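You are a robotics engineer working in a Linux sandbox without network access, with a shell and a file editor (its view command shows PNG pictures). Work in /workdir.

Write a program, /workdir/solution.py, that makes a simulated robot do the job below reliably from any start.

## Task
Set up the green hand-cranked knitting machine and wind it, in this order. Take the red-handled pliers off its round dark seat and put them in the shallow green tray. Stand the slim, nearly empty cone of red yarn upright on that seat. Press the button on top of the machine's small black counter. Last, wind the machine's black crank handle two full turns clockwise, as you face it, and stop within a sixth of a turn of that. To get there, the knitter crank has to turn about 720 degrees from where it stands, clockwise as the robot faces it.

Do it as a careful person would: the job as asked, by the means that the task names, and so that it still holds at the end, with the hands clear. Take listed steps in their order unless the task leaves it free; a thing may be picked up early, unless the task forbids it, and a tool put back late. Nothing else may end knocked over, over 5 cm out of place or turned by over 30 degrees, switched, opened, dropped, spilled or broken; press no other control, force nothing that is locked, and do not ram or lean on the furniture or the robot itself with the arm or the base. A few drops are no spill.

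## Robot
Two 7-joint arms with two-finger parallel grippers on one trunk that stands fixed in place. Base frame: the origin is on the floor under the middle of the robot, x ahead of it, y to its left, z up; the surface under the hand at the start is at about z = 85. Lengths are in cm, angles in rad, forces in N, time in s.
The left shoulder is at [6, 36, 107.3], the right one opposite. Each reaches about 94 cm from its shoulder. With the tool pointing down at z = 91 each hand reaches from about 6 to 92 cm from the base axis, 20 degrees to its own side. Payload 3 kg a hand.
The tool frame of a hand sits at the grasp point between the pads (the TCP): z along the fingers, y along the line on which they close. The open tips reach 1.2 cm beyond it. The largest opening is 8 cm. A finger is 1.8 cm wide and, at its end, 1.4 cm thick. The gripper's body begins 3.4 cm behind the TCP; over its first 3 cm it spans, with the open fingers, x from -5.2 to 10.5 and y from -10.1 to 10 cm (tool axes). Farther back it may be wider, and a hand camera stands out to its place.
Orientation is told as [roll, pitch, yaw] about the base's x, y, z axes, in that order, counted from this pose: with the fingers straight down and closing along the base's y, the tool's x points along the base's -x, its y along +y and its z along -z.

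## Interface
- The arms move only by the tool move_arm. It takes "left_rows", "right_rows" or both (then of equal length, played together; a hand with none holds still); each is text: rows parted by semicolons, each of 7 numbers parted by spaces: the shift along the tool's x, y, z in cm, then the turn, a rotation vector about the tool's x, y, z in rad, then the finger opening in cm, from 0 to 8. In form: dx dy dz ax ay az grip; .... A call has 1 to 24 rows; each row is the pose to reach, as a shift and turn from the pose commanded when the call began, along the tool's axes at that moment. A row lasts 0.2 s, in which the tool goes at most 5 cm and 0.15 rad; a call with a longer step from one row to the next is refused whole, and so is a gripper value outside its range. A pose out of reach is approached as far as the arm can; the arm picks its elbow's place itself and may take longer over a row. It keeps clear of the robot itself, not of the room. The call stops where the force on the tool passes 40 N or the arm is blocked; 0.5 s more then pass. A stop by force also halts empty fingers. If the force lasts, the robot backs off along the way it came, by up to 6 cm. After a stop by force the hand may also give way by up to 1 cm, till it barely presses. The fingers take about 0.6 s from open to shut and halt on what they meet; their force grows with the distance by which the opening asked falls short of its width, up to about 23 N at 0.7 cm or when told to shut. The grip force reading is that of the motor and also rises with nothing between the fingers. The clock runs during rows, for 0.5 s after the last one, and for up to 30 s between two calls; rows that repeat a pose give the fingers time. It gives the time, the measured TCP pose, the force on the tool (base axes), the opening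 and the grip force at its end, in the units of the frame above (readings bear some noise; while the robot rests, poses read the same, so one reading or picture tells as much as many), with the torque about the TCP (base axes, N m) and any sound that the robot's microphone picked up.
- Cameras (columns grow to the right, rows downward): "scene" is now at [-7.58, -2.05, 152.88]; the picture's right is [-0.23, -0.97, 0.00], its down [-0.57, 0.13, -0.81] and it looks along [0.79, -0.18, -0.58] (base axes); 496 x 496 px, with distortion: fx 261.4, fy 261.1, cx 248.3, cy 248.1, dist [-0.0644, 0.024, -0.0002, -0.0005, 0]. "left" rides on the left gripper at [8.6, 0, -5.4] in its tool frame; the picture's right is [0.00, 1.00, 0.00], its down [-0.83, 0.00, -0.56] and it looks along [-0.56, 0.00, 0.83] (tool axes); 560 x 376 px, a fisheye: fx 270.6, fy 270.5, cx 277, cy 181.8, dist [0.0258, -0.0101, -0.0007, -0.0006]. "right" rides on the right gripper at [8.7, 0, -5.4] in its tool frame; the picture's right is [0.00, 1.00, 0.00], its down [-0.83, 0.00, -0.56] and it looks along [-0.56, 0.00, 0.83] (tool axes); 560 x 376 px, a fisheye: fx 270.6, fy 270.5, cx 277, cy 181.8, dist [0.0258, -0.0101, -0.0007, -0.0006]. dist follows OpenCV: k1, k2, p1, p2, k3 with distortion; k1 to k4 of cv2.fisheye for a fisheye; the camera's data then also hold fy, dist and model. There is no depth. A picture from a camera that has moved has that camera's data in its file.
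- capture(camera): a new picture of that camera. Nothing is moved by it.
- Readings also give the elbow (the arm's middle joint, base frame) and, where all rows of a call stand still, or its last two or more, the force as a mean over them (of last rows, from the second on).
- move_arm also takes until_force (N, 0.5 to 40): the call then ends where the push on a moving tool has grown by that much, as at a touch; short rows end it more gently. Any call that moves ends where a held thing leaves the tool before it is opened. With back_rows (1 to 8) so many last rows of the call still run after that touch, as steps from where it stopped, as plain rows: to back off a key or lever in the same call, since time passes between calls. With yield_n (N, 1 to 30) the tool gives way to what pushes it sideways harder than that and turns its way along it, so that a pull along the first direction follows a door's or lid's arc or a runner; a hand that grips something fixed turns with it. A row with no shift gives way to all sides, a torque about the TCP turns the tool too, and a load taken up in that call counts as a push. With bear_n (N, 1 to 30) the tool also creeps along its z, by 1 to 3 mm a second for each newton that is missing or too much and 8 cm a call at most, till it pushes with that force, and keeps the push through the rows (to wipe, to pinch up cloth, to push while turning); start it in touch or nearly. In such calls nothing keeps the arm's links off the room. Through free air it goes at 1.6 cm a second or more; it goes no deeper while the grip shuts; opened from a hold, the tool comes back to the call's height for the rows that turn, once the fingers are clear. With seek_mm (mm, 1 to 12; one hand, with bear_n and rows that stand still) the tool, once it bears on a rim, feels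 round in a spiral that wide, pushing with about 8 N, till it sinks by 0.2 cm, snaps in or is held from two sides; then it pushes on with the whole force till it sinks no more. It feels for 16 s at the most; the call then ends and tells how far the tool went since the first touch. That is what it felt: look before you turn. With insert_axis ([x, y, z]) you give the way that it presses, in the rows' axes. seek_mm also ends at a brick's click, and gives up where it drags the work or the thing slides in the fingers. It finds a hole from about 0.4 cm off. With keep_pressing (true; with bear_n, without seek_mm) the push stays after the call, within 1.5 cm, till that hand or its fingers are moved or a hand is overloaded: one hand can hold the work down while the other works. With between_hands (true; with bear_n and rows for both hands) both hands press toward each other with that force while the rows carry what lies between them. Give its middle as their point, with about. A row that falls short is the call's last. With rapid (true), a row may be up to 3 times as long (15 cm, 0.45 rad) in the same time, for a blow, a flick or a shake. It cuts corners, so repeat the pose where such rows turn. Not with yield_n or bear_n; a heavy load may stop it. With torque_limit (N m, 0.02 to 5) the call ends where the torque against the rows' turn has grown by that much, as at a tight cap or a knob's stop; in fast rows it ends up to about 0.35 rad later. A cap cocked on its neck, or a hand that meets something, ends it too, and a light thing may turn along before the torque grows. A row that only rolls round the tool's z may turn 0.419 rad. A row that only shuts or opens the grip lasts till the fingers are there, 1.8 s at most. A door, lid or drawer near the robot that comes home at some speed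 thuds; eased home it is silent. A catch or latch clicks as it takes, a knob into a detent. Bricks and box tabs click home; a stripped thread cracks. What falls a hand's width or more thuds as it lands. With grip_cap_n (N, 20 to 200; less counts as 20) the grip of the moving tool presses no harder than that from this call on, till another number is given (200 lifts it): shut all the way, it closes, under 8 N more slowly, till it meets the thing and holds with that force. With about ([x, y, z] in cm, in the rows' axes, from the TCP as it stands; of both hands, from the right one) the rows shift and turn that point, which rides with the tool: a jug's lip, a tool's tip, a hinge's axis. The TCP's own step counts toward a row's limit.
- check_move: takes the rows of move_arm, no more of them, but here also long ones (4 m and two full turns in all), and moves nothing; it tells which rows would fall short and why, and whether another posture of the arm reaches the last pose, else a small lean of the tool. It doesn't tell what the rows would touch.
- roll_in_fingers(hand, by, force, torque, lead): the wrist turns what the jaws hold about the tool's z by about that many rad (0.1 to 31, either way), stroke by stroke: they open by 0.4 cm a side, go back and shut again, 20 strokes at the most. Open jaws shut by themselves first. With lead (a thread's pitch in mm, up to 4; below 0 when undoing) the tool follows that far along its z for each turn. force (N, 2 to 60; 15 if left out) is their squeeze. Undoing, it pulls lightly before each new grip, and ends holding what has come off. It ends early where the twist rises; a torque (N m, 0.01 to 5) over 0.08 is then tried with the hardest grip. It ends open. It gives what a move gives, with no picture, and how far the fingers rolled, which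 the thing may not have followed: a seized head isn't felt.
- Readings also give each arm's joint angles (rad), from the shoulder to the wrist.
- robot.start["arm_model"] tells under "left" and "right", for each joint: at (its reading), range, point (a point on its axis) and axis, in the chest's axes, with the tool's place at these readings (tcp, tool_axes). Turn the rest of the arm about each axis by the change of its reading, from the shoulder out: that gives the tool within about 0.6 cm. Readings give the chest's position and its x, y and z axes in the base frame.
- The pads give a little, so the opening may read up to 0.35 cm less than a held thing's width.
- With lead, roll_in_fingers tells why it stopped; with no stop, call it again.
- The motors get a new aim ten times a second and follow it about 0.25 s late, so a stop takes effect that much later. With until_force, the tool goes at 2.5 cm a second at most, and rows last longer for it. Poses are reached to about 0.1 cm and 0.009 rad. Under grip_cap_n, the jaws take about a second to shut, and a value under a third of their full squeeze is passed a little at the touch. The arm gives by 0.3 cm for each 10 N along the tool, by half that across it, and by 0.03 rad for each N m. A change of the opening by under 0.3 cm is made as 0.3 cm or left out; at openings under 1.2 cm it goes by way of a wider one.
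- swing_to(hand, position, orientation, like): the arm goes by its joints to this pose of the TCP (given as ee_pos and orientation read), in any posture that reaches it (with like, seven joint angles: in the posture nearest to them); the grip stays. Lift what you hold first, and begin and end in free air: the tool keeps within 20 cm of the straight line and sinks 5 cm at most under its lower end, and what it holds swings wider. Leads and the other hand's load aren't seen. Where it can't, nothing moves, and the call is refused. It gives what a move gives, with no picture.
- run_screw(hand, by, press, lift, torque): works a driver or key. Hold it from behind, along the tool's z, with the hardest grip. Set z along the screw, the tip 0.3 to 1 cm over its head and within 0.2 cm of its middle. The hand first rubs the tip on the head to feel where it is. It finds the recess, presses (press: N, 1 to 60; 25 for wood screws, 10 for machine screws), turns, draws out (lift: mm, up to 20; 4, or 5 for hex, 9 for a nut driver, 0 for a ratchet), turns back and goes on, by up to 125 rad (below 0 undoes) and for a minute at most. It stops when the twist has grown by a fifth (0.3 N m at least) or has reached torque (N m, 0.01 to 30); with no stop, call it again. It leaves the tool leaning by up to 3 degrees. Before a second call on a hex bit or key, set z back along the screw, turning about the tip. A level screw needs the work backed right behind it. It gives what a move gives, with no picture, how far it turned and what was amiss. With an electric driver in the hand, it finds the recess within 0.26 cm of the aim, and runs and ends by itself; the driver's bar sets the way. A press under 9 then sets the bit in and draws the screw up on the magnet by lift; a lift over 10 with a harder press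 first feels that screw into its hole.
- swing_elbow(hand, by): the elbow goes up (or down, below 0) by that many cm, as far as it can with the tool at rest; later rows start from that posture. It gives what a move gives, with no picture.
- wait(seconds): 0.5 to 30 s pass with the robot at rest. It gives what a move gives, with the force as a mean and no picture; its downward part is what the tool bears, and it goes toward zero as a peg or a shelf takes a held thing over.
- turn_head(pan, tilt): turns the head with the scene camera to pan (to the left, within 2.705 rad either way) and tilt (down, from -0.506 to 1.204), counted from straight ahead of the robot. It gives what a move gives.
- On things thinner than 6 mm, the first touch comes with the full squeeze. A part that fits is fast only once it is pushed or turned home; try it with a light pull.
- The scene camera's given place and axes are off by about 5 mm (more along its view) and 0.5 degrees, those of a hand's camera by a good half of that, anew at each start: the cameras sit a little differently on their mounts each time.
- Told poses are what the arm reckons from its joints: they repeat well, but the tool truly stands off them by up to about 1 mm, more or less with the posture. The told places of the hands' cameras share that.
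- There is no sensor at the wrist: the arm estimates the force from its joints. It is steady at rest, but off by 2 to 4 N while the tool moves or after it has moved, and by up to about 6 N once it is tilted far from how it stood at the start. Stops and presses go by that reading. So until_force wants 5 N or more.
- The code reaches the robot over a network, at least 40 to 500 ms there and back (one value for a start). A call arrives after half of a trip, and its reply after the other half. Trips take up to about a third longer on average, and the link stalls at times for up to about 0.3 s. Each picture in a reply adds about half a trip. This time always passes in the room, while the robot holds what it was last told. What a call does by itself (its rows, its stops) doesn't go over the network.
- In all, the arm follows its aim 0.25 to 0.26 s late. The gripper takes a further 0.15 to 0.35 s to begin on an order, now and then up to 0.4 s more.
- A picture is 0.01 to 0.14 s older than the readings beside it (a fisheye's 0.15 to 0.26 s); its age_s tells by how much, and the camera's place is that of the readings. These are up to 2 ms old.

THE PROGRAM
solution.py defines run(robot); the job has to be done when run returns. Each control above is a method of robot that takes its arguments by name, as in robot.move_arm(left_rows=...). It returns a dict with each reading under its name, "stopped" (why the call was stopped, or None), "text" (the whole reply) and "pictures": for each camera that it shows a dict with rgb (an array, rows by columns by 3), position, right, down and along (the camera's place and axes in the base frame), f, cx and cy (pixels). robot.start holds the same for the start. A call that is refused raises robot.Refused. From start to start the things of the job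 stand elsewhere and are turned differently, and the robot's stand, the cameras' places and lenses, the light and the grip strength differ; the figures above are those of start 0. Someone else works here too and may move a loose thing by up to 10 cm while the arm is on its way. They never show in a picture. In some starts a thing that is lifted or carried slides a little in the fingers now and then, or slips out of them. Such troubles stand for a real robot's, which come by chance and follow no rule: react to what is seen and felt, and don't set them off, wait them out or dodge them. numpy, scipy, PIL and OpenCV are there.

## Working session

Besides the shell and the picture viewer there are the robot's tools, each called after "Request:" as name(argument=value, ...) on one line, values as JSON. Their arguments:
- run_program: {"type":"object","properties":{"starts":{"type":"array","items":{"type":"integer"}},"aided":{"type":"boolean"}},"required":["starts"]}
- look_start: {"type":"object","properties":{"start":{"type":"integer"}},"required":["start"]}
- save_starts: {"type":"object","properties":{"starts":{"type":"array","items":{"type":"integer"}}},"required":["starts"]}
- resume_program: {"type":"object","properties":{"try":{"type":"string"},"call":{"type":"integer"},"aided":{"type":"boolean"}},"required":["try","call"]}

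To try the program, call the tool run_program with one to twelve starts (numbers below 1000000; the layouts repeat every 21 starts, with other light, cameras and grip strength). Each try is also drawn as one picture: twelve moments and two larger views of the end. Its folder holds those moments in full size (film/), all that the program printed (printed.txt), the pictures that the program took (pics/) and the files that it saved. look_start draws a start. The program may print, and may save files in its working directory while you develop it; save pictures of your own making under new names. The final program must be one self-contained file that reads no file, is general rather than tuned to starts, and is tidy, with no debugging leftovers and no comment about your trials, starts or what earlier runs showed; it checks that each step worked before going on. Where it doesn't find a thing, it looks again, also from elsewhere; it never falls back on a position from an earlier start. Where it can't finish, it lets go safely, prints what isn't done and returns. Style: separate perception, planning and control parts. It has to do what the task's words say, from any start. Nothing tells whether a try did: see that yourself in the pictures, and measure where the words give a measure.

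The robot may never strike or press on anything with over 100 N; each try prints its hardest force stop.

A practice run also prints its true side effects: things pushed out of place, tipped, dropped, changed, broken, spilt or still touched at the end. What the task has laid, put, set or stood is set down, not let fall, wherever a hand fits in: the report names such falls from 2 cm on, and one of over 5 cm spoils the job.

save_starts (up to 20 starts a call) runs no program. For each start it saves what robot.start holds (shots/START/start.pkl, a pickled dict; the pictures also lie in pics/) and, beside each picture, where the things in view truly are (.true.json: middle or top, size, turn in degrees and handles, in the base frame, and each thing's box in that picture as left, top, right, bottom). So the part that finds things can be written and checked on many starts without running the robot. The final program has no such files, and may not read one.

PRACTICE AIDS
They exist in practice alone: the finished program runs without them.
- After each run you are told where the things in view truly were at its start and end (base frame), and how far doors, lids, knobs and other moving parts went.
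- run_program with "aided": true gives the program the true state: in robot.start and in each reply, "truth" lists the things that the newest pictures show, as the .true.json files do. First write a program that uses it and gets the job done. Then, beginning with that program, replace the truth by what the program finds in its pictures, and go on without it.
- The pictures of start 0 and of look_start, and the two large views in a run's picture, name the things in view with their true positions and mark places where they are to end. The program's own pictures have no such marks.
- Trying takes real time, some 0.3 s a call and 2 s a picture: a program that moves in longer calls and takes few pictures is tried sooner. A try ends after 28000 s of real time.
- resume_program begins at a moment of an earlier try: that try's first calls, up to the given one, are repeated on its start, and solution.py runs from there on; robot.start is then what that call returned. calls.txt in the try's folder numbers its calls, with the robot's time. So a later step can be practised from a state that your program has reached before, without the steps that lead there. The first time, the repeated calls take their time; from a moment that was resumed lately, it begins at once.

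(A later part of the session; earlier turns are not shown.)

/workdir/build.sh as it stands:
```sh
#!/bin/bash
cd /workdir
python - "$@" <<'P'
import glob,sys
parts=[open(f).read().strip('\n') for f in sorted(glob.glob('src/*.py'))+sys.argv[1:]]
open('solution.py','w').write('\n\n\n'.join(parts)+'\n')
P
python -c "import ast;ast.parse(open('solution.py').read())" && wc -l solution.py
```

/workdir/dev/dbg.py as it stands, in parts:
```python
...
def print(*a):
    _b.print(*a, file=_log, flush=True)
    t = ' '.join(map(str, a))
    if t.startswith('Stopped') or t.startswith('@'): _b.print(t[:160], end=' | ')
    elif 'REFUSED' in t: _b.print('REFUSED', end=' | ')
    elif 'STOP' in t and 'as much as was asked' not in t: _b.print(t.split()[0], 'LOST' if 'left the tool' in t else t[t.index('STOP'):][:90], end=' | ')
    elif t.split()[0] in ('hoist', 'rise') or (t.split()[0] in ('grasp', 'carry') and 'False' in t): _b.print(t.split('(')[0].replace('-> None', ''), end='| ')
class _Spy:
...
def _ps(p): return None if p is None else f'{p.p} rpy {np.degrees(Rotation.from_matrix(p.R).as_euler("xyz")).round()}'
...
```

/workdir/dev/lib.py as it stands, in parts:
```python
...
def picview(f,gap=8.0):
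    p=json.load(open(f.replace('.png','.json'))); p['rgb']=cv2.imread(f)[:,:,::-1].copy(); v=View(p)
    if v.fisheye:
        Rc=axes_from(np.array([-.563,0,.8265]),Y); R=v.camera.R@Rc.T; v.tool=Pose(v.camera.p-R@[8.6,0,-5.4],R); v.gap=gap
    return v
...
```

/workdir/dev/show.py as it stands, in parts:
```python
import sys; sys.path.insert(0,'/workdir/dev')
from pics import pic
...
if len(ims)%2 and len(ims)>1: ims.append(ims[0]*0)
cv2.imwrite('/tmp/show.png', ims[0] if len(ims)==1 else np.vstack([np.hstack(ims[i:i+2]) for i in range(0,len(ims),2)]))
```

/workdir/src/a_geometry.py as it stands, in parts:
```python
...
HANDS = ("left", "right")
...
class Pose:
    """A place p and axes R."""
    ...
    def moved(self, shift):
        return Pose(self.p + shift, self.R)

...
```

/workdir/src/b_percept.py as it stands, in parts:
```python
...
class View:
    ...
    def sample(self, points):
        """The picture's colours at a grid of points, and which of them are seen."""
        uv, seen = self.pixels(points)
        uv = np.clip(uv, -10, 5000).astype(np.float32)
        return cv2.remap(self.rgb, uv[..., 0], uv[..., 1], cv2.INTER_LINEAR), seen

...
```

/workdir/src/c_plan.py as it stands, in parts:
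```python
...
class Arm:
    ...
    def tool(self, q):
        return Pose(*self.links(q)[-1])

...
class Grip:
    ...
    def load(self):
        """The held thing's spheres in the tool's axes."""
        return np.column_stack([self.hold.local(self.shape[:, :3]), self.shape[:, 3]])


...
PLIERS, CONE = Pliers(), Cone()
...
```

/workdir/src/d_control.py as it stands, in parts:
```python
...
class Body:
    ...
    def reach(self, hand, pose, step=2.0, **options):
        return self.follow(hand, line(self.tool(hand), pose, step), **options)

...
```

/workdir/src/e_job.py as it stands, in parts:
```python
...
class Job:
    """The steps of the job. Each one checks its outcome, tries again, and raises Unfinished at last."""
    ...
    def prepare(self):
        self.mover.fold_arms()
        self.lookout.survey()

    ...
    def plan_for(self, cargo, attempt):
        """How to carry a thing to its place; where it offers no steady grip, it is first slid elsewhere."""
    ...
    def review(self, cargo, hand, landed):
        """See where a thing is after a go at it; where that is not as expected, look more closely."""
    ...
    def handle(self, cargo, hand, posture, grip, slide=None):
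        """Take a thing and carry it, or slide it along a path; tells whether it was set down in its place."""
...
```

View /workdir/runs/021_start110/film.png

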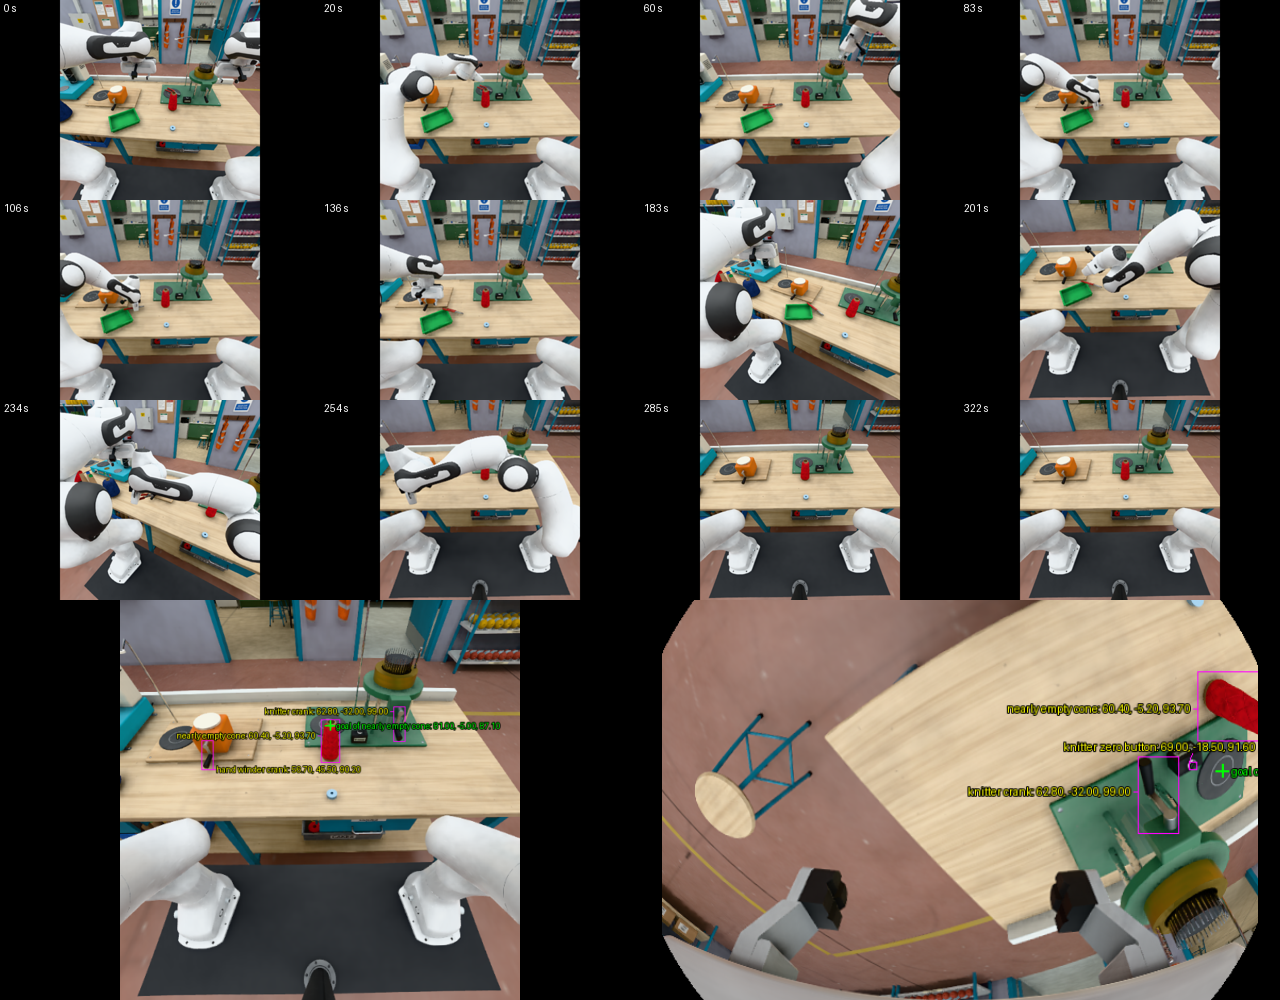

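```bash
cd /workdir; head -c 1200 runs/021_start110/calls.txt; echo; cut -c1-110 runs/021_start110/calls.txt | sed -n 14,150p | awk '{print}' | cut -c1-100; ls runs/021_start110/pics | grep png | tr '\n' ' '
```

```text
1 1.5 s swing_to
2 3.6 s swing_to
3 5.0 s swing_to
4 6.7 s swing_to
5 7.9 s turn_head
6 7.9 s capture
7 11.1 s swing_to
8 11.2 s capture
9 14.2 s swing_to
10 15.9 s swing_to
11 16.0 s capture
12 18.0 s swing_to
13 20.0 s swing_to
14 20.1 s capture
15 23.9 s swing_to
16 25.9 s swing_to
17 29.1 s swing_to
18 30.9 s swing_to
19 33.0 s swing_to
20 34.9 s swing_to
21 35.8 s move_arm
22 35.9 s capture
23 37.4 s move_arm
24 37.5 s capture
25 40.6 s move_arm
26 44.0 s move_arm
27 45.2 s move_arm
28 46.5 s move_arm
29 51.3 s move_arm
30 52.4 s wait
31 55.0 s move_arm
32 56.6 s move_arm
33 56.7 s capture
34 59.6 s swing_to
35 61.8 s swing_to
36 63.0 s swing_to
37 64.8 s swing_to
38 64.9 s capture
39 67.2 s swing_to
40 67.3 s capture
41 70.8 s swing_to
42 71.6 s move_arm
43 71.7 s capture
44 73.4 s move_arm
45 73.5 s capture
46 76.5 s move_arm
47 79.6 s move_arm
48 81.5 s move_arm
49 82.9 s move_arm
50 84.7 s move_arm
51 86.1 s move_arm
52 86.1 s capture
53 88.2 s swing_to
54 88.3 s capture
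55 90.4 s swing_to
56 90.6 s capture
57 94.4 s swing_to
58 95.2 s move_arm
59 95.3 s capture
60 97.0 s move_arm
61 97.0 s capture
62 100.0 s move_arm
63 102.9 s move_arm
64 104.3 s move_arm
65 106.3 s move
14 20.1 s capture
15 23.9 s swing_to
16 25.9 s swing_to
17 29.1 s swing_to
18 30.9 s swing_to
19 33.0 s swing_to
20 34.9 s swing_to
21 35.8 s move_arm
22 35.9 s capture
23 37.4 s move_arm
24 37.5 s capture
25 40.6 s move_arm
26 44.0 s move_arm
27 45.2 s move_arm
28 46.5 s move_arm
29 51.3 s move_arm
30 52.4 s wait
31 55.0 s move_arm
32 56.6 s move_arm
33 56.7 s capture
34 59.6 s swing_to
35 61.8 s swing_to
36 63.0 s swing_to
37 64.8 s swing_to
38 64.9 s capture
39 67.2 s swing_to
40 67.3 s capture
41 70.8 s swing_to
42 71.6 s move_arm
43 71.7 s capture
44 73.4 s move_arm
45 73.5 s capture
46 76.5 s move_arm
47 79.6 s move_arm
48 81.5 s move_arm
49 82.9 s move_arm
50 84.7 s move_arm
51 86.1 s move_arm
52 86.1 s capture
53 88.2 s swing_to
54 88.3 s capture
55 90.4 s swing_to
56 90.6 s capture
57 94.4 s swing_to
58 95.2 s move_arm
59 95.3 s capture
60 97.0 s move_arm
61 97.0 s capture
62 100.0 s move_arm
63 102.9 s move_arm
64 104.3 s move_arm
65 106.3 s move_arm
66 108.1 s move_arm
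67 109.5 s move_arm
68 109.6 s capture
69 111.8 s swing_to
70 111.9 s capture
71 113.9 s swing_to
72 114.0 s capture
73 117.8 s swing_to
74 118.6 s move_arm
75 118.7 s capture
76 120.3 s move_arm
77 120.4 s capture
78 123.5 s move_arm
79 126.5 s move_arm
80 127.9 s move_arm
81 130.3 s move_arm
82 132.1 s move_arm
83 133.5 s move_arm
84 133.6 s capture
85 136.2 s swing_to
86 136.3 s capture
87 138.2 s swing_to
88 138.3 s capture
89 142.4 s swing_to
90 144.2 s swing_to
91 146.8 s swing_to
92 148.3 s move_arm
93 148.4 s capture
94 150.1 s move_arm
95 150.2 s capture
96 151.7 s move_arm
97 154.9 s move_arm
98 157.1 s move_arm
99 158.5 s move_arm
100 160.7 s move_arm
101 162.6 s move_arm
102 164.0 s move_arm
103 164.1 s capture
104 167.2 s swing_to
105 169.0 s swing_to
106 170.8 s swing_to
107 170.9 s capture
108 172.8 s swing_to
109 172.8 s capture
110 174.9 s swing_to
111 175.0 s capture
112 177.6 s swing_to
113 177.6 s capture
114 179.9 s swing_to
115 181.0 s turn_head
116 181.1 s capture
117 183.0 s turn_head
118 183.1 s capture
119 185.5 s turn_head
120 185.6 s capture
121 187.4 s turn_head
122 187.4 s capture
123 189.3 s turn_head
124 189.3 s capture
125 193.9 s swing_to
126 196.8 s swing_to
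127 198.2 s swing_to
128 198.2 s capture
129 201.2 s swing_to
130 201.3 s capture
131 204.9 s swing_to
132 207.4 s swing_to
133 208.2 s move_arm
134 208.3 s capture
135 209.8 s move_arm
136 209.9 s capture
137 211.7 s move_arm
138 214.5 s move_arm
139 216.3 s move_arm
140 217.5 s move_arm
141 218.9 s move_arm
142 221.1 s move_arm
143 221.2 s capture
144 222.7 s move_arm
145 222.8 s capture
146 224.7 s move_arm
147 228.0 s move_arm
148 228.1 s capture
149 229.7 s move_arm
150 229.7 s capture
000_left.png 000_right.png 000_scene.png 007_scene.png 009_right.png 013_left.png 017_left.png 027_right.png 029_right.png 041_right.png 048_left.png 050_left.png 054_left.png 056_left.png 065_left.png 068_left.png 070_left.png 074_left.png 076_left.png 085_left.png 087_left.png 090_left.png 093_left.png 096_left.png 104_left.png 107_left.png 109_left.png 115_right.png 117_right.png 127_right.png 131_left.png 134_left.png 136_left.png 138_left.png 141_scene.png 143_scene.png 145_scene.png 147_scene.png 149_scene.png 153_right.png 156_right.png 160_right.png 162_right.png 170_right.png 172_right.png 176_right.png 178_right.png 180_right.png 182_scene.png 184_scene.png 186_scene.png 188_scene.png 190_scene.png 197_right.png 201_left.png 206_right.png 208_right.png 212_scene.png 214_scene.png 216_scene.png 218_scene.png 220_scene.png 224_right.png 226_right.png 231_right.png 233_right.png 238_left.png 
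```

```bash
cd /workdir; cat > dev/pics.py <<'P'
import re,glob,os
def captures(run):
    return [int(l.split()[0]) for l in open(f'/workdir/runs/{run}/calls.txt') if l.split()[-1]=='capture']
def pic(run,call):
    """picture file of a capture call"""
    caps=captures(run)
    fs=[f for f in sorted(glob.glob(f'/workdir/runs/{run}/pics/*.png')) if not os.path.basename(f).startswith('000_')]
    assert len(fs)==len(caps),(len(fs),len(caps))
    return fs[caps.index(call)]
P
cat > dev/sheet.py <<'P'
import sys; sys.path.insert(0,'/workdir/dev')
from pics import *
import cv2, numpy as np, json
run,a,b=sys.argv[1],int(sys.argv[2]),int(sys.argv[3]); ims=[]
for c in captures(run):
    if a<=c<=b:
        f=pic(run,c); im=cv2.resize(cv2.imread(f),(375,252)); j=json.load(open(f[:-3]+'json'))
        cv2.putText(im,f"{c} {f.split('_')[-1][0]} {np.round(j['position']).astype(int)}",(4,14),0,0.5,(0,0,0),3); cv2.putText(im,f"{c} {f.split('_')[-1][0]} {np.round(j['position']).astype(int)}",(4,14),0,0.5,(0,255,255),1); ims.append(im)
while len(ims)%4: ims.append(ims[0]*0)
cv2.imwrite('/tmp/show.png', np.vstack([np.hstack(ims[i:i+4]) for i in range(0,len(ims),4)]))
P
python dev/sheet.py 021_start110 33 103; cp /tmp/show.png /tmp/show1.png; python dev/sheet.py 021_start110 107 175; sed -n 150,178p runs/021_start110/calls.txt | tr '\n' ';'
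```

```text
150 229.7 s capture;151 231.2 s move_arm;152 231.3 s capture;153 232.6 s turn_head;154 232.7 s capture;155 234.2 s turn_head;156 234.3 s capture;157 236.1 s turn_head;158 236.2 s capture;159 237.7 s turn_head;160 237.8 s capture;161 239.2 s turn_head;162 239.3 s capture;163 249.0 s move_arm;164 250.3 s move_arm;165 251.7 s move_arm;166 253.5 s move_arm;167 255.3 s move_arm;168 255.4 s capture;169 258.7 s swing_to;170 261.5 s swing_to;171 262.9 s swing_to;172 263.0 s capture;173 264.6 s swing_to;174 267.4 s swing_to;175 269.5 s swing_to;176 269.6 s capture;177 272.1 s swing_to;178 272.2 s capture;
```

View /tmp/show1.png

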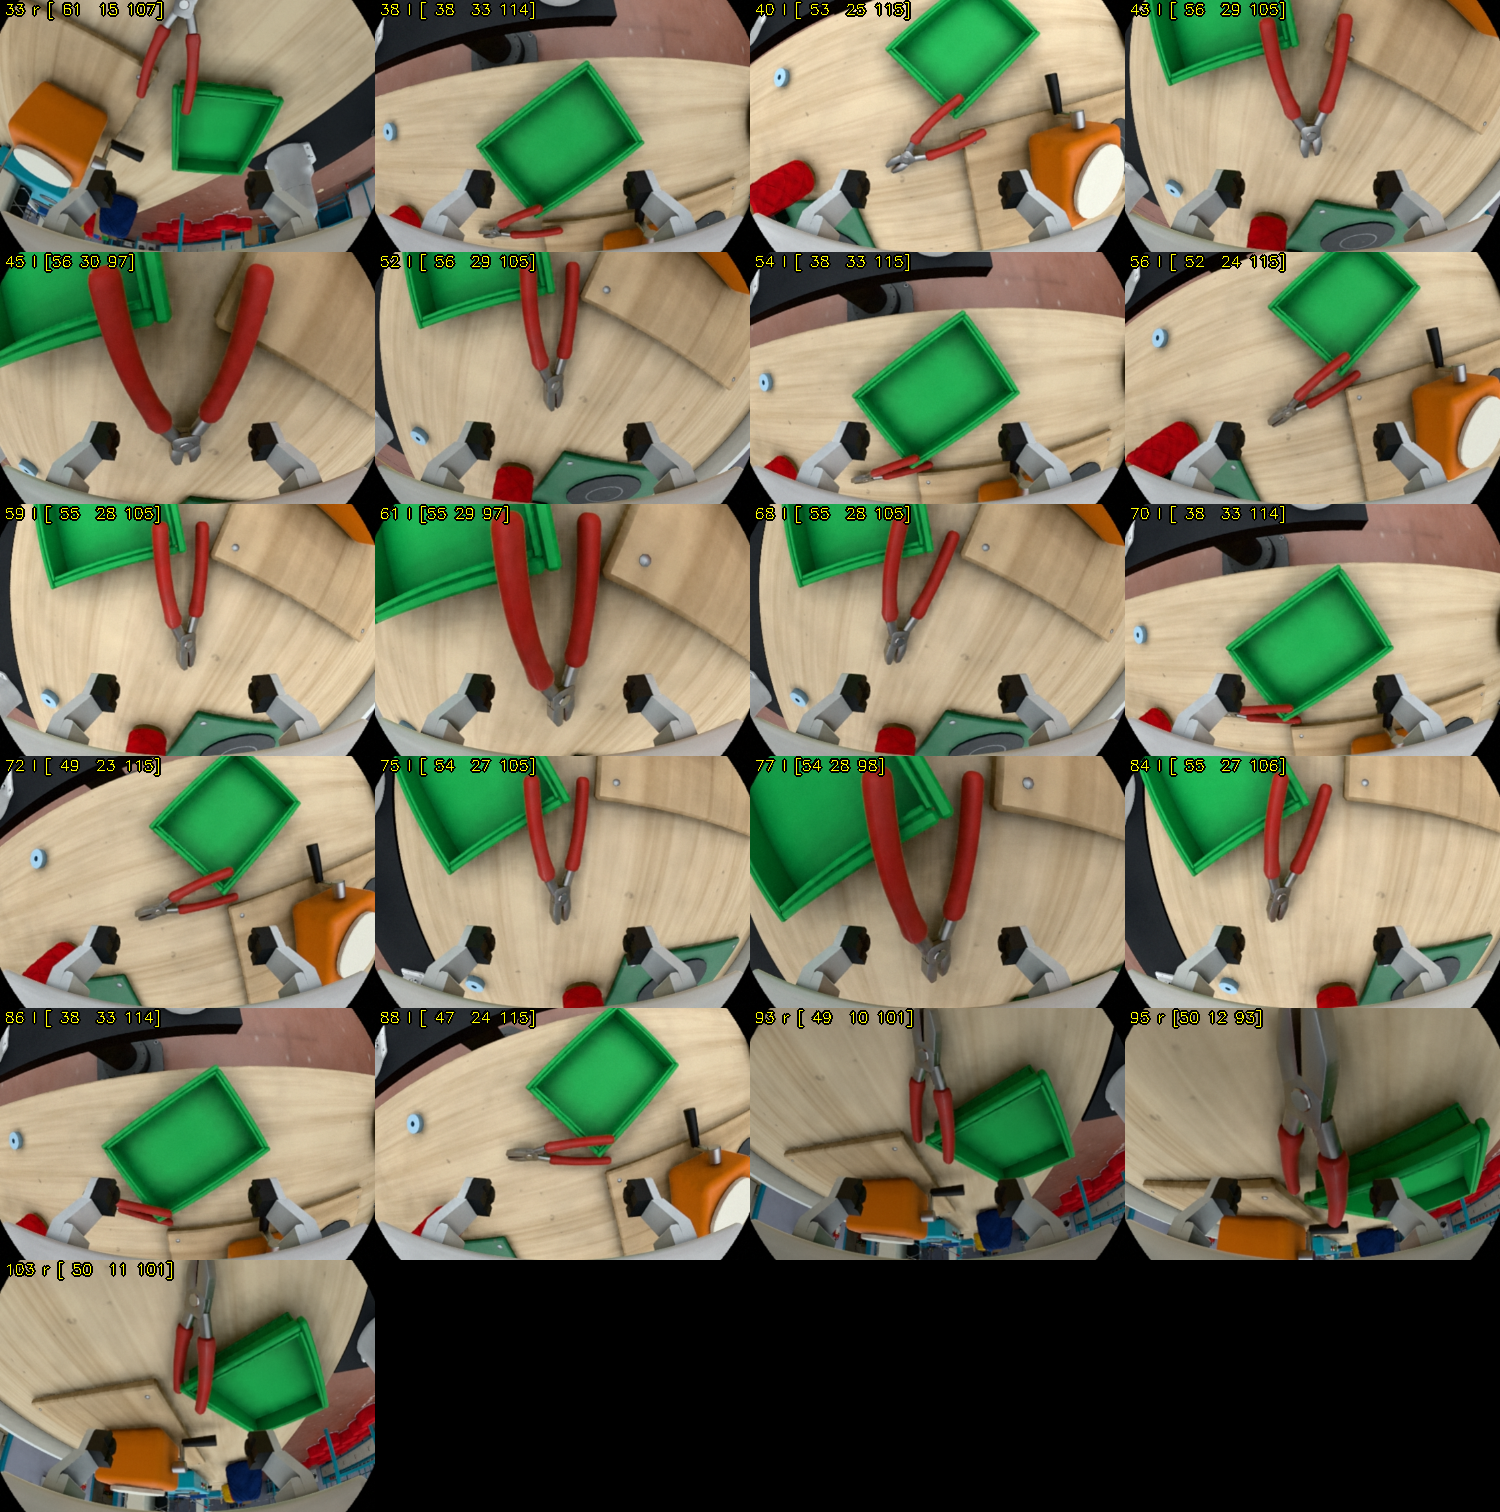

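View /tmp/show.png

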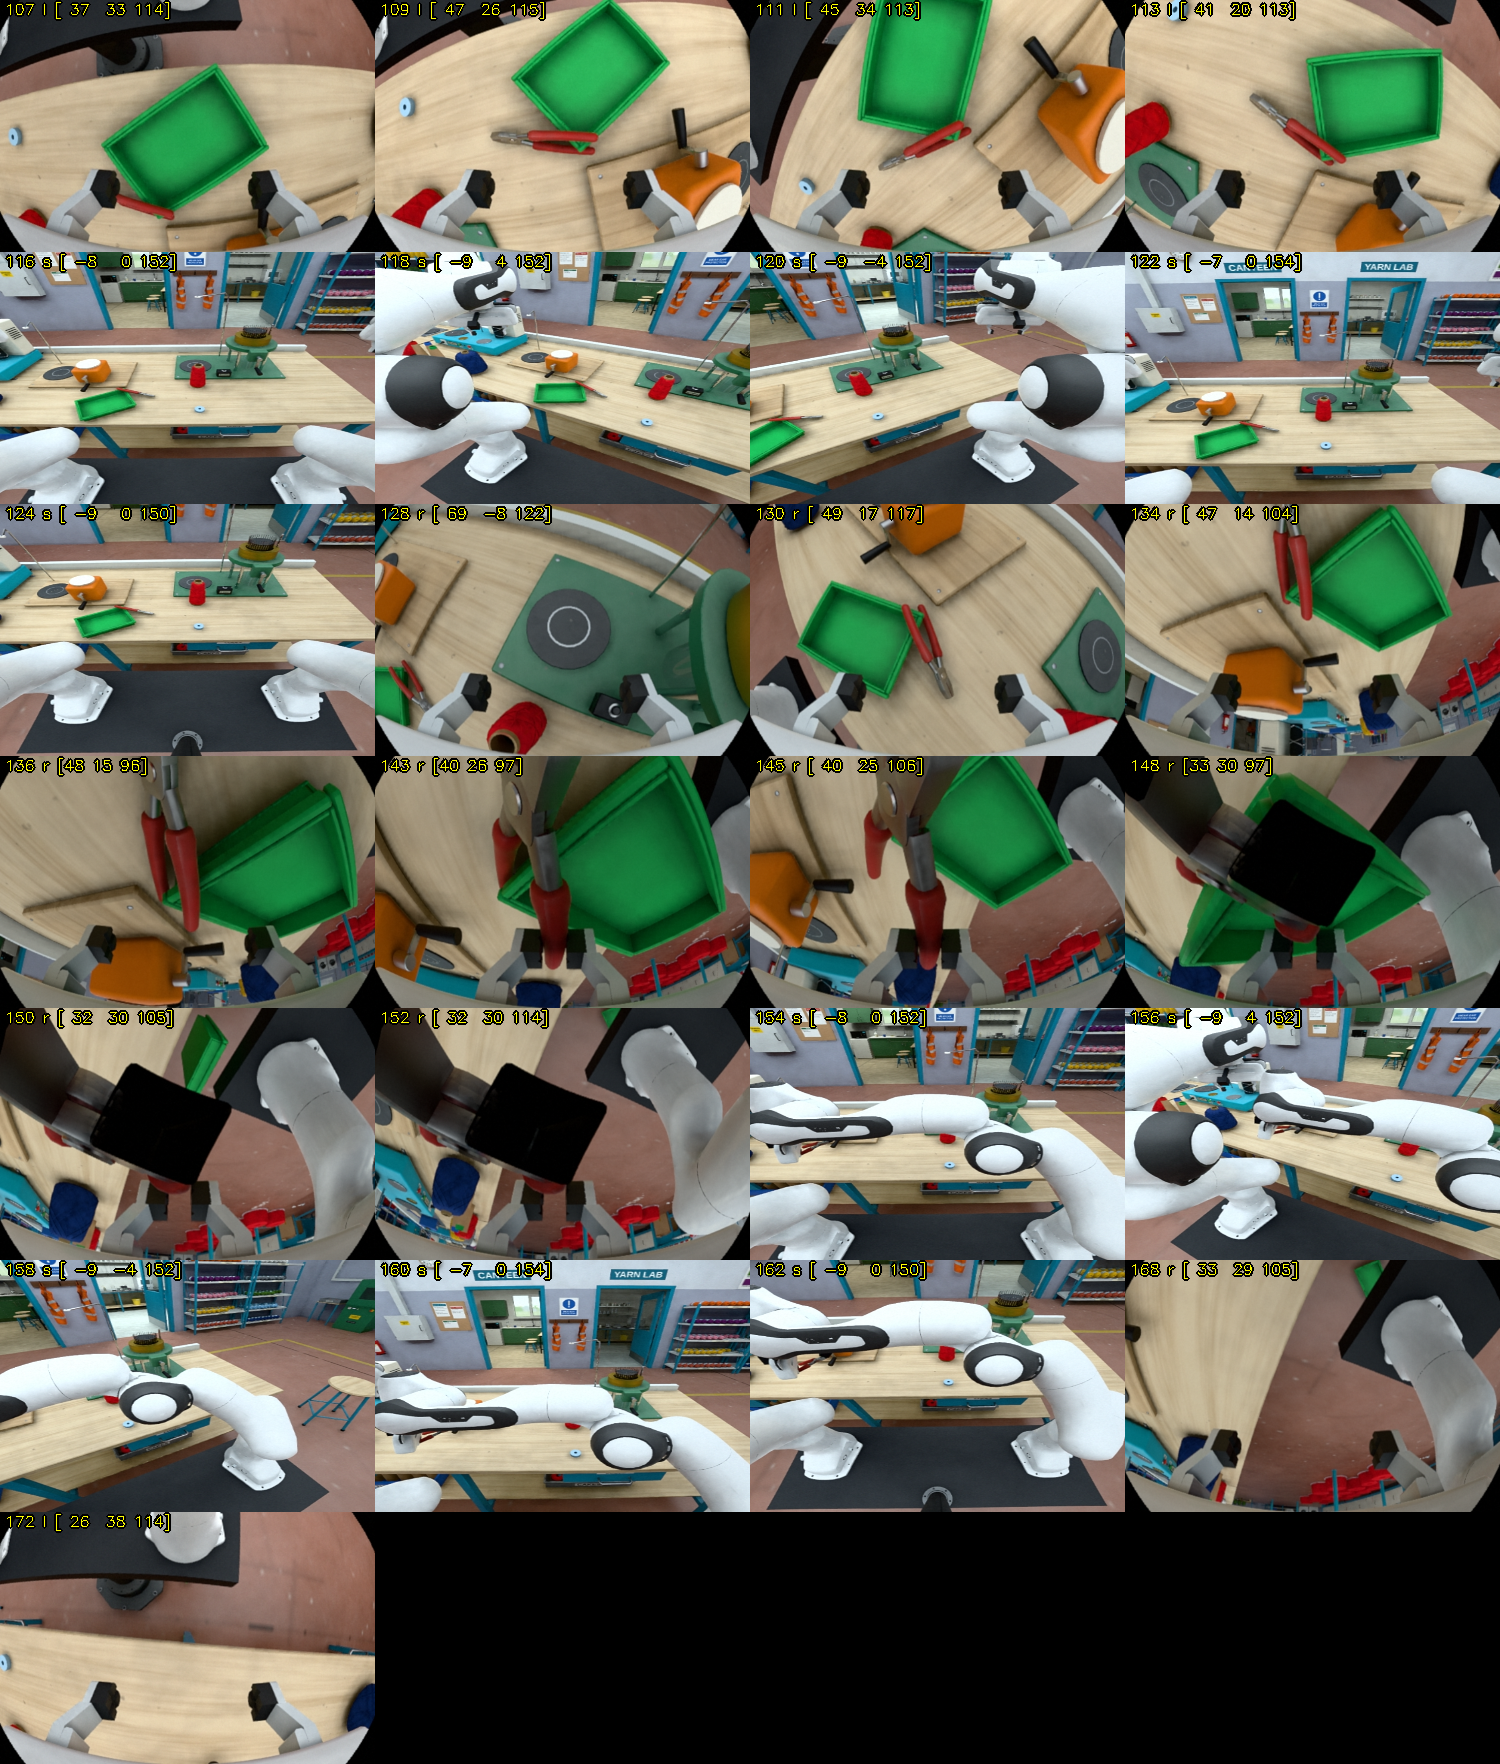

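```bash
cd /workdir; python - <<'P'
exec(open('dev/lib.py').read())
d,T=load(5)
am={h:{k:np.array(v).tolist() for k,v in d['arm_model'][h].items() if k in('point','axis','range')} for h in HANDS}
open('dev/res.py','w').write(f'''

# ---- development only: go on from the middle of a try ----
def resumed(robot):
    spy = _Spy(robot); spy.start = dict(robot.wait(seconds=0.5)); spy.start.setdefault('arm_model', {am!r}); spy.start.setdefault('chest position', [0, 0, 107.32])
    job = Job(spy); scene = job.scene
    for hand in HANDS:
        if job.body.tool(hand).p[2] < 112: job.body.reach(hand, job.body.tool(hand).moved(15 * Z))
    job.prepare()
    return job
''')
sys.path.insert(0,'dev'); from pics import pic
m=Pose((81,-5,85)); v=picview(pic('021_start110',172)); v.tool=None
for y in (25,35,45):
    xs=np.arange(-60,-45,0.25); rgb=v.sample(m(np.stack([xs,xs*0+y+5,xs*0],-1))[None])[0][0]; print(y, xs[np.argmax(np.diff(rgb[:,1].astype(int)))])
v=picview(pic('021_start110',116)); ys=np.arange(-80,-40,.5); rgb=v.sample(m(np.stack([ys*0-30,ys,ys*0],-1))[None])[0][0]; print('right edge',ys[np.argmax(np.diff(rgb[:,1].astype(int)))])
P
cat > dev/x.py <<'P'


def run(robot):
    job = resumed(robot); scene = job.scene
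    print('@seen', _ps(scene.pliers), round(scene.spread, 2), 'true', _TRUE['pliers'])
    hand, posture, grip = job.plan_for(PLIERS, 1)[:3]
    job.handle(PLIERS, hand, posture, grip); job.review(PLIERS, hand, False)
    print('@seen', _ps(scene.pliers), round(scene.spread, 2), 'true', _TRUE['pliers'])
P
./build.sh dev/dbg.py dev/res.py dev/x.py
```

```text
25 -51.5
35 -51.5
45 -51.5
right edge -75.5
2113 solution.py
```

Request:
resume_program(try="021_start110", call=39, aided=true)

```text
start 110: the program ran to its end; ended at 126 s after 42 calls; force stops 0; side effects: pliers tipped; picture: runs/022_start110/film.png
truly, at the start (base frame, cm): pliers middle [81.7, -5.3, 87.9], turned -127.0 degrees; passed sample tray top [43.6, 32.7, 85.4], turned 122.0 degrees; nearly empty cone middle [60.4, -5.2, 93.7], turned 12.0 degrees; knitter supply seat top [81.0, -5.0, 87.1], turned -90.0 degrees; knitter zero button middle [69.0, -18.5, 91.6], slid to -0.0 (shut 0.0, open 0.4); knitter crank middle [62.8, -32.0, 99.0], turned to 0.0 degrees (shut 0.0, open 360.0); knitter cam ring middle [82.0, -32.1, 110.3], turned to 0.0 degrees (shut 0.0, open 360.0); passed sample tray middle [43.6, 32.7, 86.7], turned 122.0 degrees; hand winder platter middle [68.0, 45.5, 98.7], turned to 0.0 degrees (shut 0.0, open 360.0); hand winder crank middle [56.7, 45.5, 90.2], turned to 0.0 degrees (shut 0.0, open 360.0); wax ring middle [39.0, -5.1, 85.8], turned 90.0 degrees
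truly, at the end (base frame, cm): pliers middle [57.2, 22.0, 87.6], turned -61.0 degrees; passed sample tray top [43.5, 32.8, 85.4], turned 122.0 degrees; nearly empty cone middle [60.4, -5.2, 93.7], turned 12.0 degrees; knitter supply seat top [81.0, -5.0, 87.1], turned -90.0 degrees; knitter zero button middle [69.0, -18.5, 91.6], slid to -0.0 (shut 0.0, open 0.4); knitter crank middle [62.8, -32.0, 99.0], turned to 0.0 degrees (shut 0.0, open 360.0); passed sample tray middle [43.5, 32.8, 86.7], turned 122.0 degrees; hand winder platter middle [68.0, 45.5, 98.7], turned to 0.0 degrees (shut 0.0, open 360.0); hand winder crank middle [56.7, 45.5, 90.2], turned to 0.0 degrees (shut 0.0, open 360.0); wax ring middle [39.0, -5.1, 85.8], turned 90.0 degrees
truly, parts that move: knitter zero button slides from 0 (shut) to 4 (open) mm: -0 at the start, -0 to -0 on the way, -0 at the end; knitter crank turns from 0 (shut) to 360 (open) degrees: 0 at the start, 0 to 0 on the way, 0 at the end; knitter cam ring turns from 0 (shut) to 360 (open) degrees: 0 at the start, 0 to 0 on the way, 0 at the end; hand winder platter turns from 0 (shut) to 360 (open) degrees: 0 at the start, 0 to 0 on the way, 0 at the end; hand winder crank turns from 0 (shut) to 360 (open) degrees: 0 at the start, 0 to 0 on the way, 0 at the end; guides drawer slides from 0 (shut) to 360 (open) mm: 0 at the start, 0 to 0 on the way, 0 at the end
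@seen [58.5  22.59 86.87] rpy [ -6.   9. -68.] 0.21 true ([57.5, 22.3, 87.7], -63.0, 18) | @seen [57.82 22.29 86.76] rpy [-41.   9. -64.] 0.09 true ([57.2, 22.0, 87.6], -61.0, 40) |
```

```bash
cd /workdir && ls && wc -l src/*.py && cat src/a_geometry.py
```

```text
build.sh
dev
old
pics
runs
shots
solution.py
src
start0
  218 src/a_geometry.py
  477 src/b_percept.py
  744 src/c_plan.py
  159 src/d_control.py
  422 src/e_job.py
 2020 total
"""Set up the hand-cranked knitting machine and wind it.

Pliers from the seat into the tray, the yarn cone onto the seat, the counter's
button pressed, the crank wound two turns clockwise.

Parts: geometry and shapes, perception, planning, control, and the job itself.
Lengths are in cm, angles in rad, forces in N; places are in the base frame.
"""
import itertools
from dataclasses import dataclass, replace
from functools import partial

import cv2
import numpy as np
from scipy.spatial.distance import cdist
from scipy.spatial.transform import Rotation

# =============================================================================
# Geometry and shapes
# =============================================================================

X, Y, Z = np.eye(3)
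HANDS = ("left", "right")
OTHER = {"left": "right", "right": "left"}
FINGERS_DOWN = np.diag([-1.0, 1.0, -1.0])


def unit(v):
    v = np.asarray(v, float)
    return v / np.maximum(np.linalg.norm(v, axis=-1, keepdims=True), 1e-9)


def wrap(angle):
    return (angle + np.pi) % (2 * np.pi) - np.pi


def turn(axis, angle):
    """Rotation matrices about the x, y or z axis (0, 1, 2); angle may be an array."""
    angle = np.asarray(angle, float)
    i, j = (axis + 1) % 3, (axis + 2) % 3
    m = np.zeros(angle.shape + (3, 3))
    m[..., axis, axis] = 1
    m[..., i, i] = m[..., j, j] = np.cos(angle)
    m[..., j, i] = np.sin(angle)
    m[..., i, j] = -m[..., j, i]
    return m


def rotvec(matrix):
    return Rotation.from_matrix(matrix).as_rotvec()


def rotation(vector):
    return Rotation.from_rotvec(vector).as_matrix()


def axes_from(z, x):
    """The frame with this z axis whose x axis is nearest to x."""
    z = unit(z)
    x = unit(x - z * np.dot(z, x))
    return np.column_stack([x, np.cross(z, x), z])


def bearing(v):
    return np.arctan2(v[1], v[0])


class Pose:
    """A place p and axes R."""

    def __init__(self, p=(0, 0, 0), R=np.eye(3)):
        self.p, self.R = np.array(p, float), R

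    @classmethod
    def flat(cls, x, y, z, yaw):
        return cls((x, y, z), turn(2, yaw))

    def __call__(self, points):
        return np.asarray(points, float) @ self.R.T + self.p

    def __mul__(self, other):
        return Pose(self(other.p), self.R @ other.R)

    def local(self, points):
        return (np.asarray(points, float) - self.p) @ self.R

    def inverse(self):
        return Pose(-self.p @ self.R, self.R.T)

    def moved(self, shift):
        return Pose(self.p + shift, self.R)

    def backed(self, distance):
        return self.moved(-distance * self.R[:, 2])

    def distance(self, other):
        return np.linalg.norm(self.p - other.p)

    def angle(self, other):
        return np.linalg.norm(rotvec(self.R.T @ other.R))

    @property
    def yaw(self):
        return bearing(self.R[:, 0])


def box(low, high):
    return np.array(list(itertools.product(*zip(low, high))), float)


def rings(profile, centre=(0, 0), count=24):
    """Points of a body of revolution about z, from (height, radius) pairs."""
    a = np.linspace(0, 2 * np.pi, count, endpoint=False)
    return np.vstack([np.column_stack([centre[0] + r * np.cos(a), centre[1] + r * np.sin(a),
                                       np.full(count, z)]) for z, r in profile])


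def beads(start, end, count, radius):
    """Spheres (x, y, z, radius) along a line."""
    return np.column_stack([np.linspace(start, end, count), np.full(count, radius)])


BENCH_Z = 85.0

# The machine, from the point of the bench under the seat's middle: x to its back, y to its left.
PLATE = ((-14.7, -44.7, 0.0), (15.8, 10.7, 1.5))
SEAT_RADIUS, SEAT_TOP = 8.4, 2.1
COUNTER = ((-14.0, -16.85, 1.5), (-10.0, -10.15, 5.8))
BUTTON = np.array([-12.0, -13.5, 7.1])
HEAD_AXIS = (1.0, -27.0)
HEAD_DRUMS = ((0.0, 20.0, 12.0), (19.0, 24.0, 12.0), (24.0, 36.0, 9.5))  # low, high, radius
GEARBOX = ((-17.0, -31.5, 13.0), (-6.0, -22.5, 23.5))
MAST = ((14.0, -14.0, 0.0), (14.0, -14.0, 51.0), (0.0, 0.0, 51.0))
CRANK_AXIS = (-27.0, 18.5)  # y, z
CRANK_RADIUS = 7.0
HANDLE_END, HANDLE_ROOT, HANDLE_RADIUS = -23.0, -16.2, 1.05

# What is built in beside it, in the same axes: the yarn winder on its board, and the next workplace.
BOARD = ((-22.7, 33.0, 0.0), (7.0, 80.0, 1.8))
WINDER = ((-20.3, 43.7, 0.0), (-5.7, 57.3, 15.5))
WINDER_CRANK = ((-21.0, 50.5, 8.0), (-28.0, 50.5, 5.0))
NEIGHBOUR_Y = 60.0

# The tray, from the middle of its underside, x along its long side.
TRAY_OUTER, TRAY_INNER, TRAY_FLOOR, TRAY_RIM = (10.65, 7.65), (9.5, 6.5), 0.4, 3.5

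# The cone, from the middle of its foot: (height, radius).
CONE_YARN = ((0.95, 3.15), (2.4, 3.85), (15.3, 2.58), (16.05, 2.2))
CONE_TUBE = ((16.3, 1.65), (17.4, 1.6))
CONE_FOOT = ((0.0, 3.05), (1.3, 3.35))
CONE_HEIGHT, CONE_BALANCE, CONE_BORE = 17.4, 7.8, 1.35
CONE_TAPER = 0.19  # by which it narrows for each cm upward

# The pliers, from their middle, x toward the jaws. They are two halves on a pin.
PLIERS_HANDLE = ((0.9, 1.48, 0.0, 0.88), (-1.2, 1.83, -0.05, 0.73),  # x, y, z, radius
                 (-4.5, 2.09, -0.14, 0.66), (-8.05, 2.03, -0.2, 0.64))
PLIERS_HEAD = ((2.2, 1.2), (7.0, 1.2), (8.65, 0.65))  # x, half width
PLIERS_PIN = 4.45
PLIERS_RISE = 0.8  # of their middle over what they lie on


def pliers_half(side, spread):
    """The pose of the half whose handle lies to a side (1 or -1), with the handles spread by an angle."""
    return Pose(PLIERS_PIN * X, turn(2, -side * spread / 2)) * Pose(-PLIERS_PIN * X)


def handle_point(angle, x):
    """A point of the crank handle's axis; the angle runs clockwise from the bottom."""
    return np.array([x, CRANK_AXIS[0] + CRANK_RADIUS * np.sin(angle),
                     CRANK_AXIS[1] - CRANK_RADIUS * np.cos(angle)])


def crank_angle(point):
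    """The angle at which the crank's handle is nearest to a point in the machine's axes."""
    return np.arctan2(point[1] - CRANK_AXIS[0], CRANK_AXIS[1] - point[2])


def cone_radius(height):
    return np.interp(height, *zip(*(CONE_YARN + CONE_TUBE)))


def upright(cone):
    return cone.R[2, 2] > np.cos(0.45)


def surface_under(points, machine, tray=None):
    """Height of the seat, plate, board, tray floor or bench at some places."""
    places = machine.local(points)[..., :2]
    on_seat = np.linalg.norm(places, axis=-1) < SEAT_RADIUS
    on_plate, on_board = (((places > low[:2]) & (places < high[:2])).all(-1) for low, high in (PLATE, BOARD))
    in_tray = tray is not None and (np.abs(tray.local(points)[..., :2]) < TRAY_INNER).all(-1)
    return machine.p[2] + np.select([on_seat, on_plate, on_board, in_tray],
                                    [SEAT_TOP, PLATE[1][2], BOARD[1][2], TRAY_FLOOR])


def standing_cone(x, y, machine):
    return Pose((x, y, surface_under((x, y, 0), machine)))


def lying_cone(x, y, yaw, machine):
    """The cone at rest on its side, with its centre of mass over a place and its top toward a bearing."""
    heights = np.linspace(CONE_YARN[1][0], CONE_YARN[2][0], 27)[:, None]
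    radii, round_it = cone_radius(heights), np.linspace(-1, 1, 9)
    skin = np.stack(np.broadcast_arrays(heights - CONE_BALANCE, radii * np.sin(round_it), 0.0), -1)
    needs = (surface_under(Pose.flat(x, y, 0, yaw)(skin), machine) + radii * np.cos(round_it)).max(1)
    slopes = np.linspace(-0.4, 0.4, 81)
    levels = (needs[:, None] - slopes * (heights - CONE_BALANCE)).max(0)
    tilt = np.pi / 2 - np.arctan(slopes[levels.argmin()])
    return Pose((x, y, levels.min()), turn(2, yaw) @ turn(1, tilt)) * Pose(-CONE_BALANCE * Z)


def propped_cone(x, y, yaw, tilt, machine):
    """The cone on the edge of its foot, tilted toward a bearing, with its centre of mass over a place."""
    cone = Pose((x, y, 0), turn(2, yaw) @ turn(1, tilt)) * Pose(-CONE_BALANCE * Z)
    if upright(cone):
        cone = cone * Pose(R=turn(2, -yaw))
    skin = cone(rings(CONE_FOOT + CONE_YARN))
    return cone.moved((surface_under(skin, machine) - skin[:, 2]).max() * Z)
```

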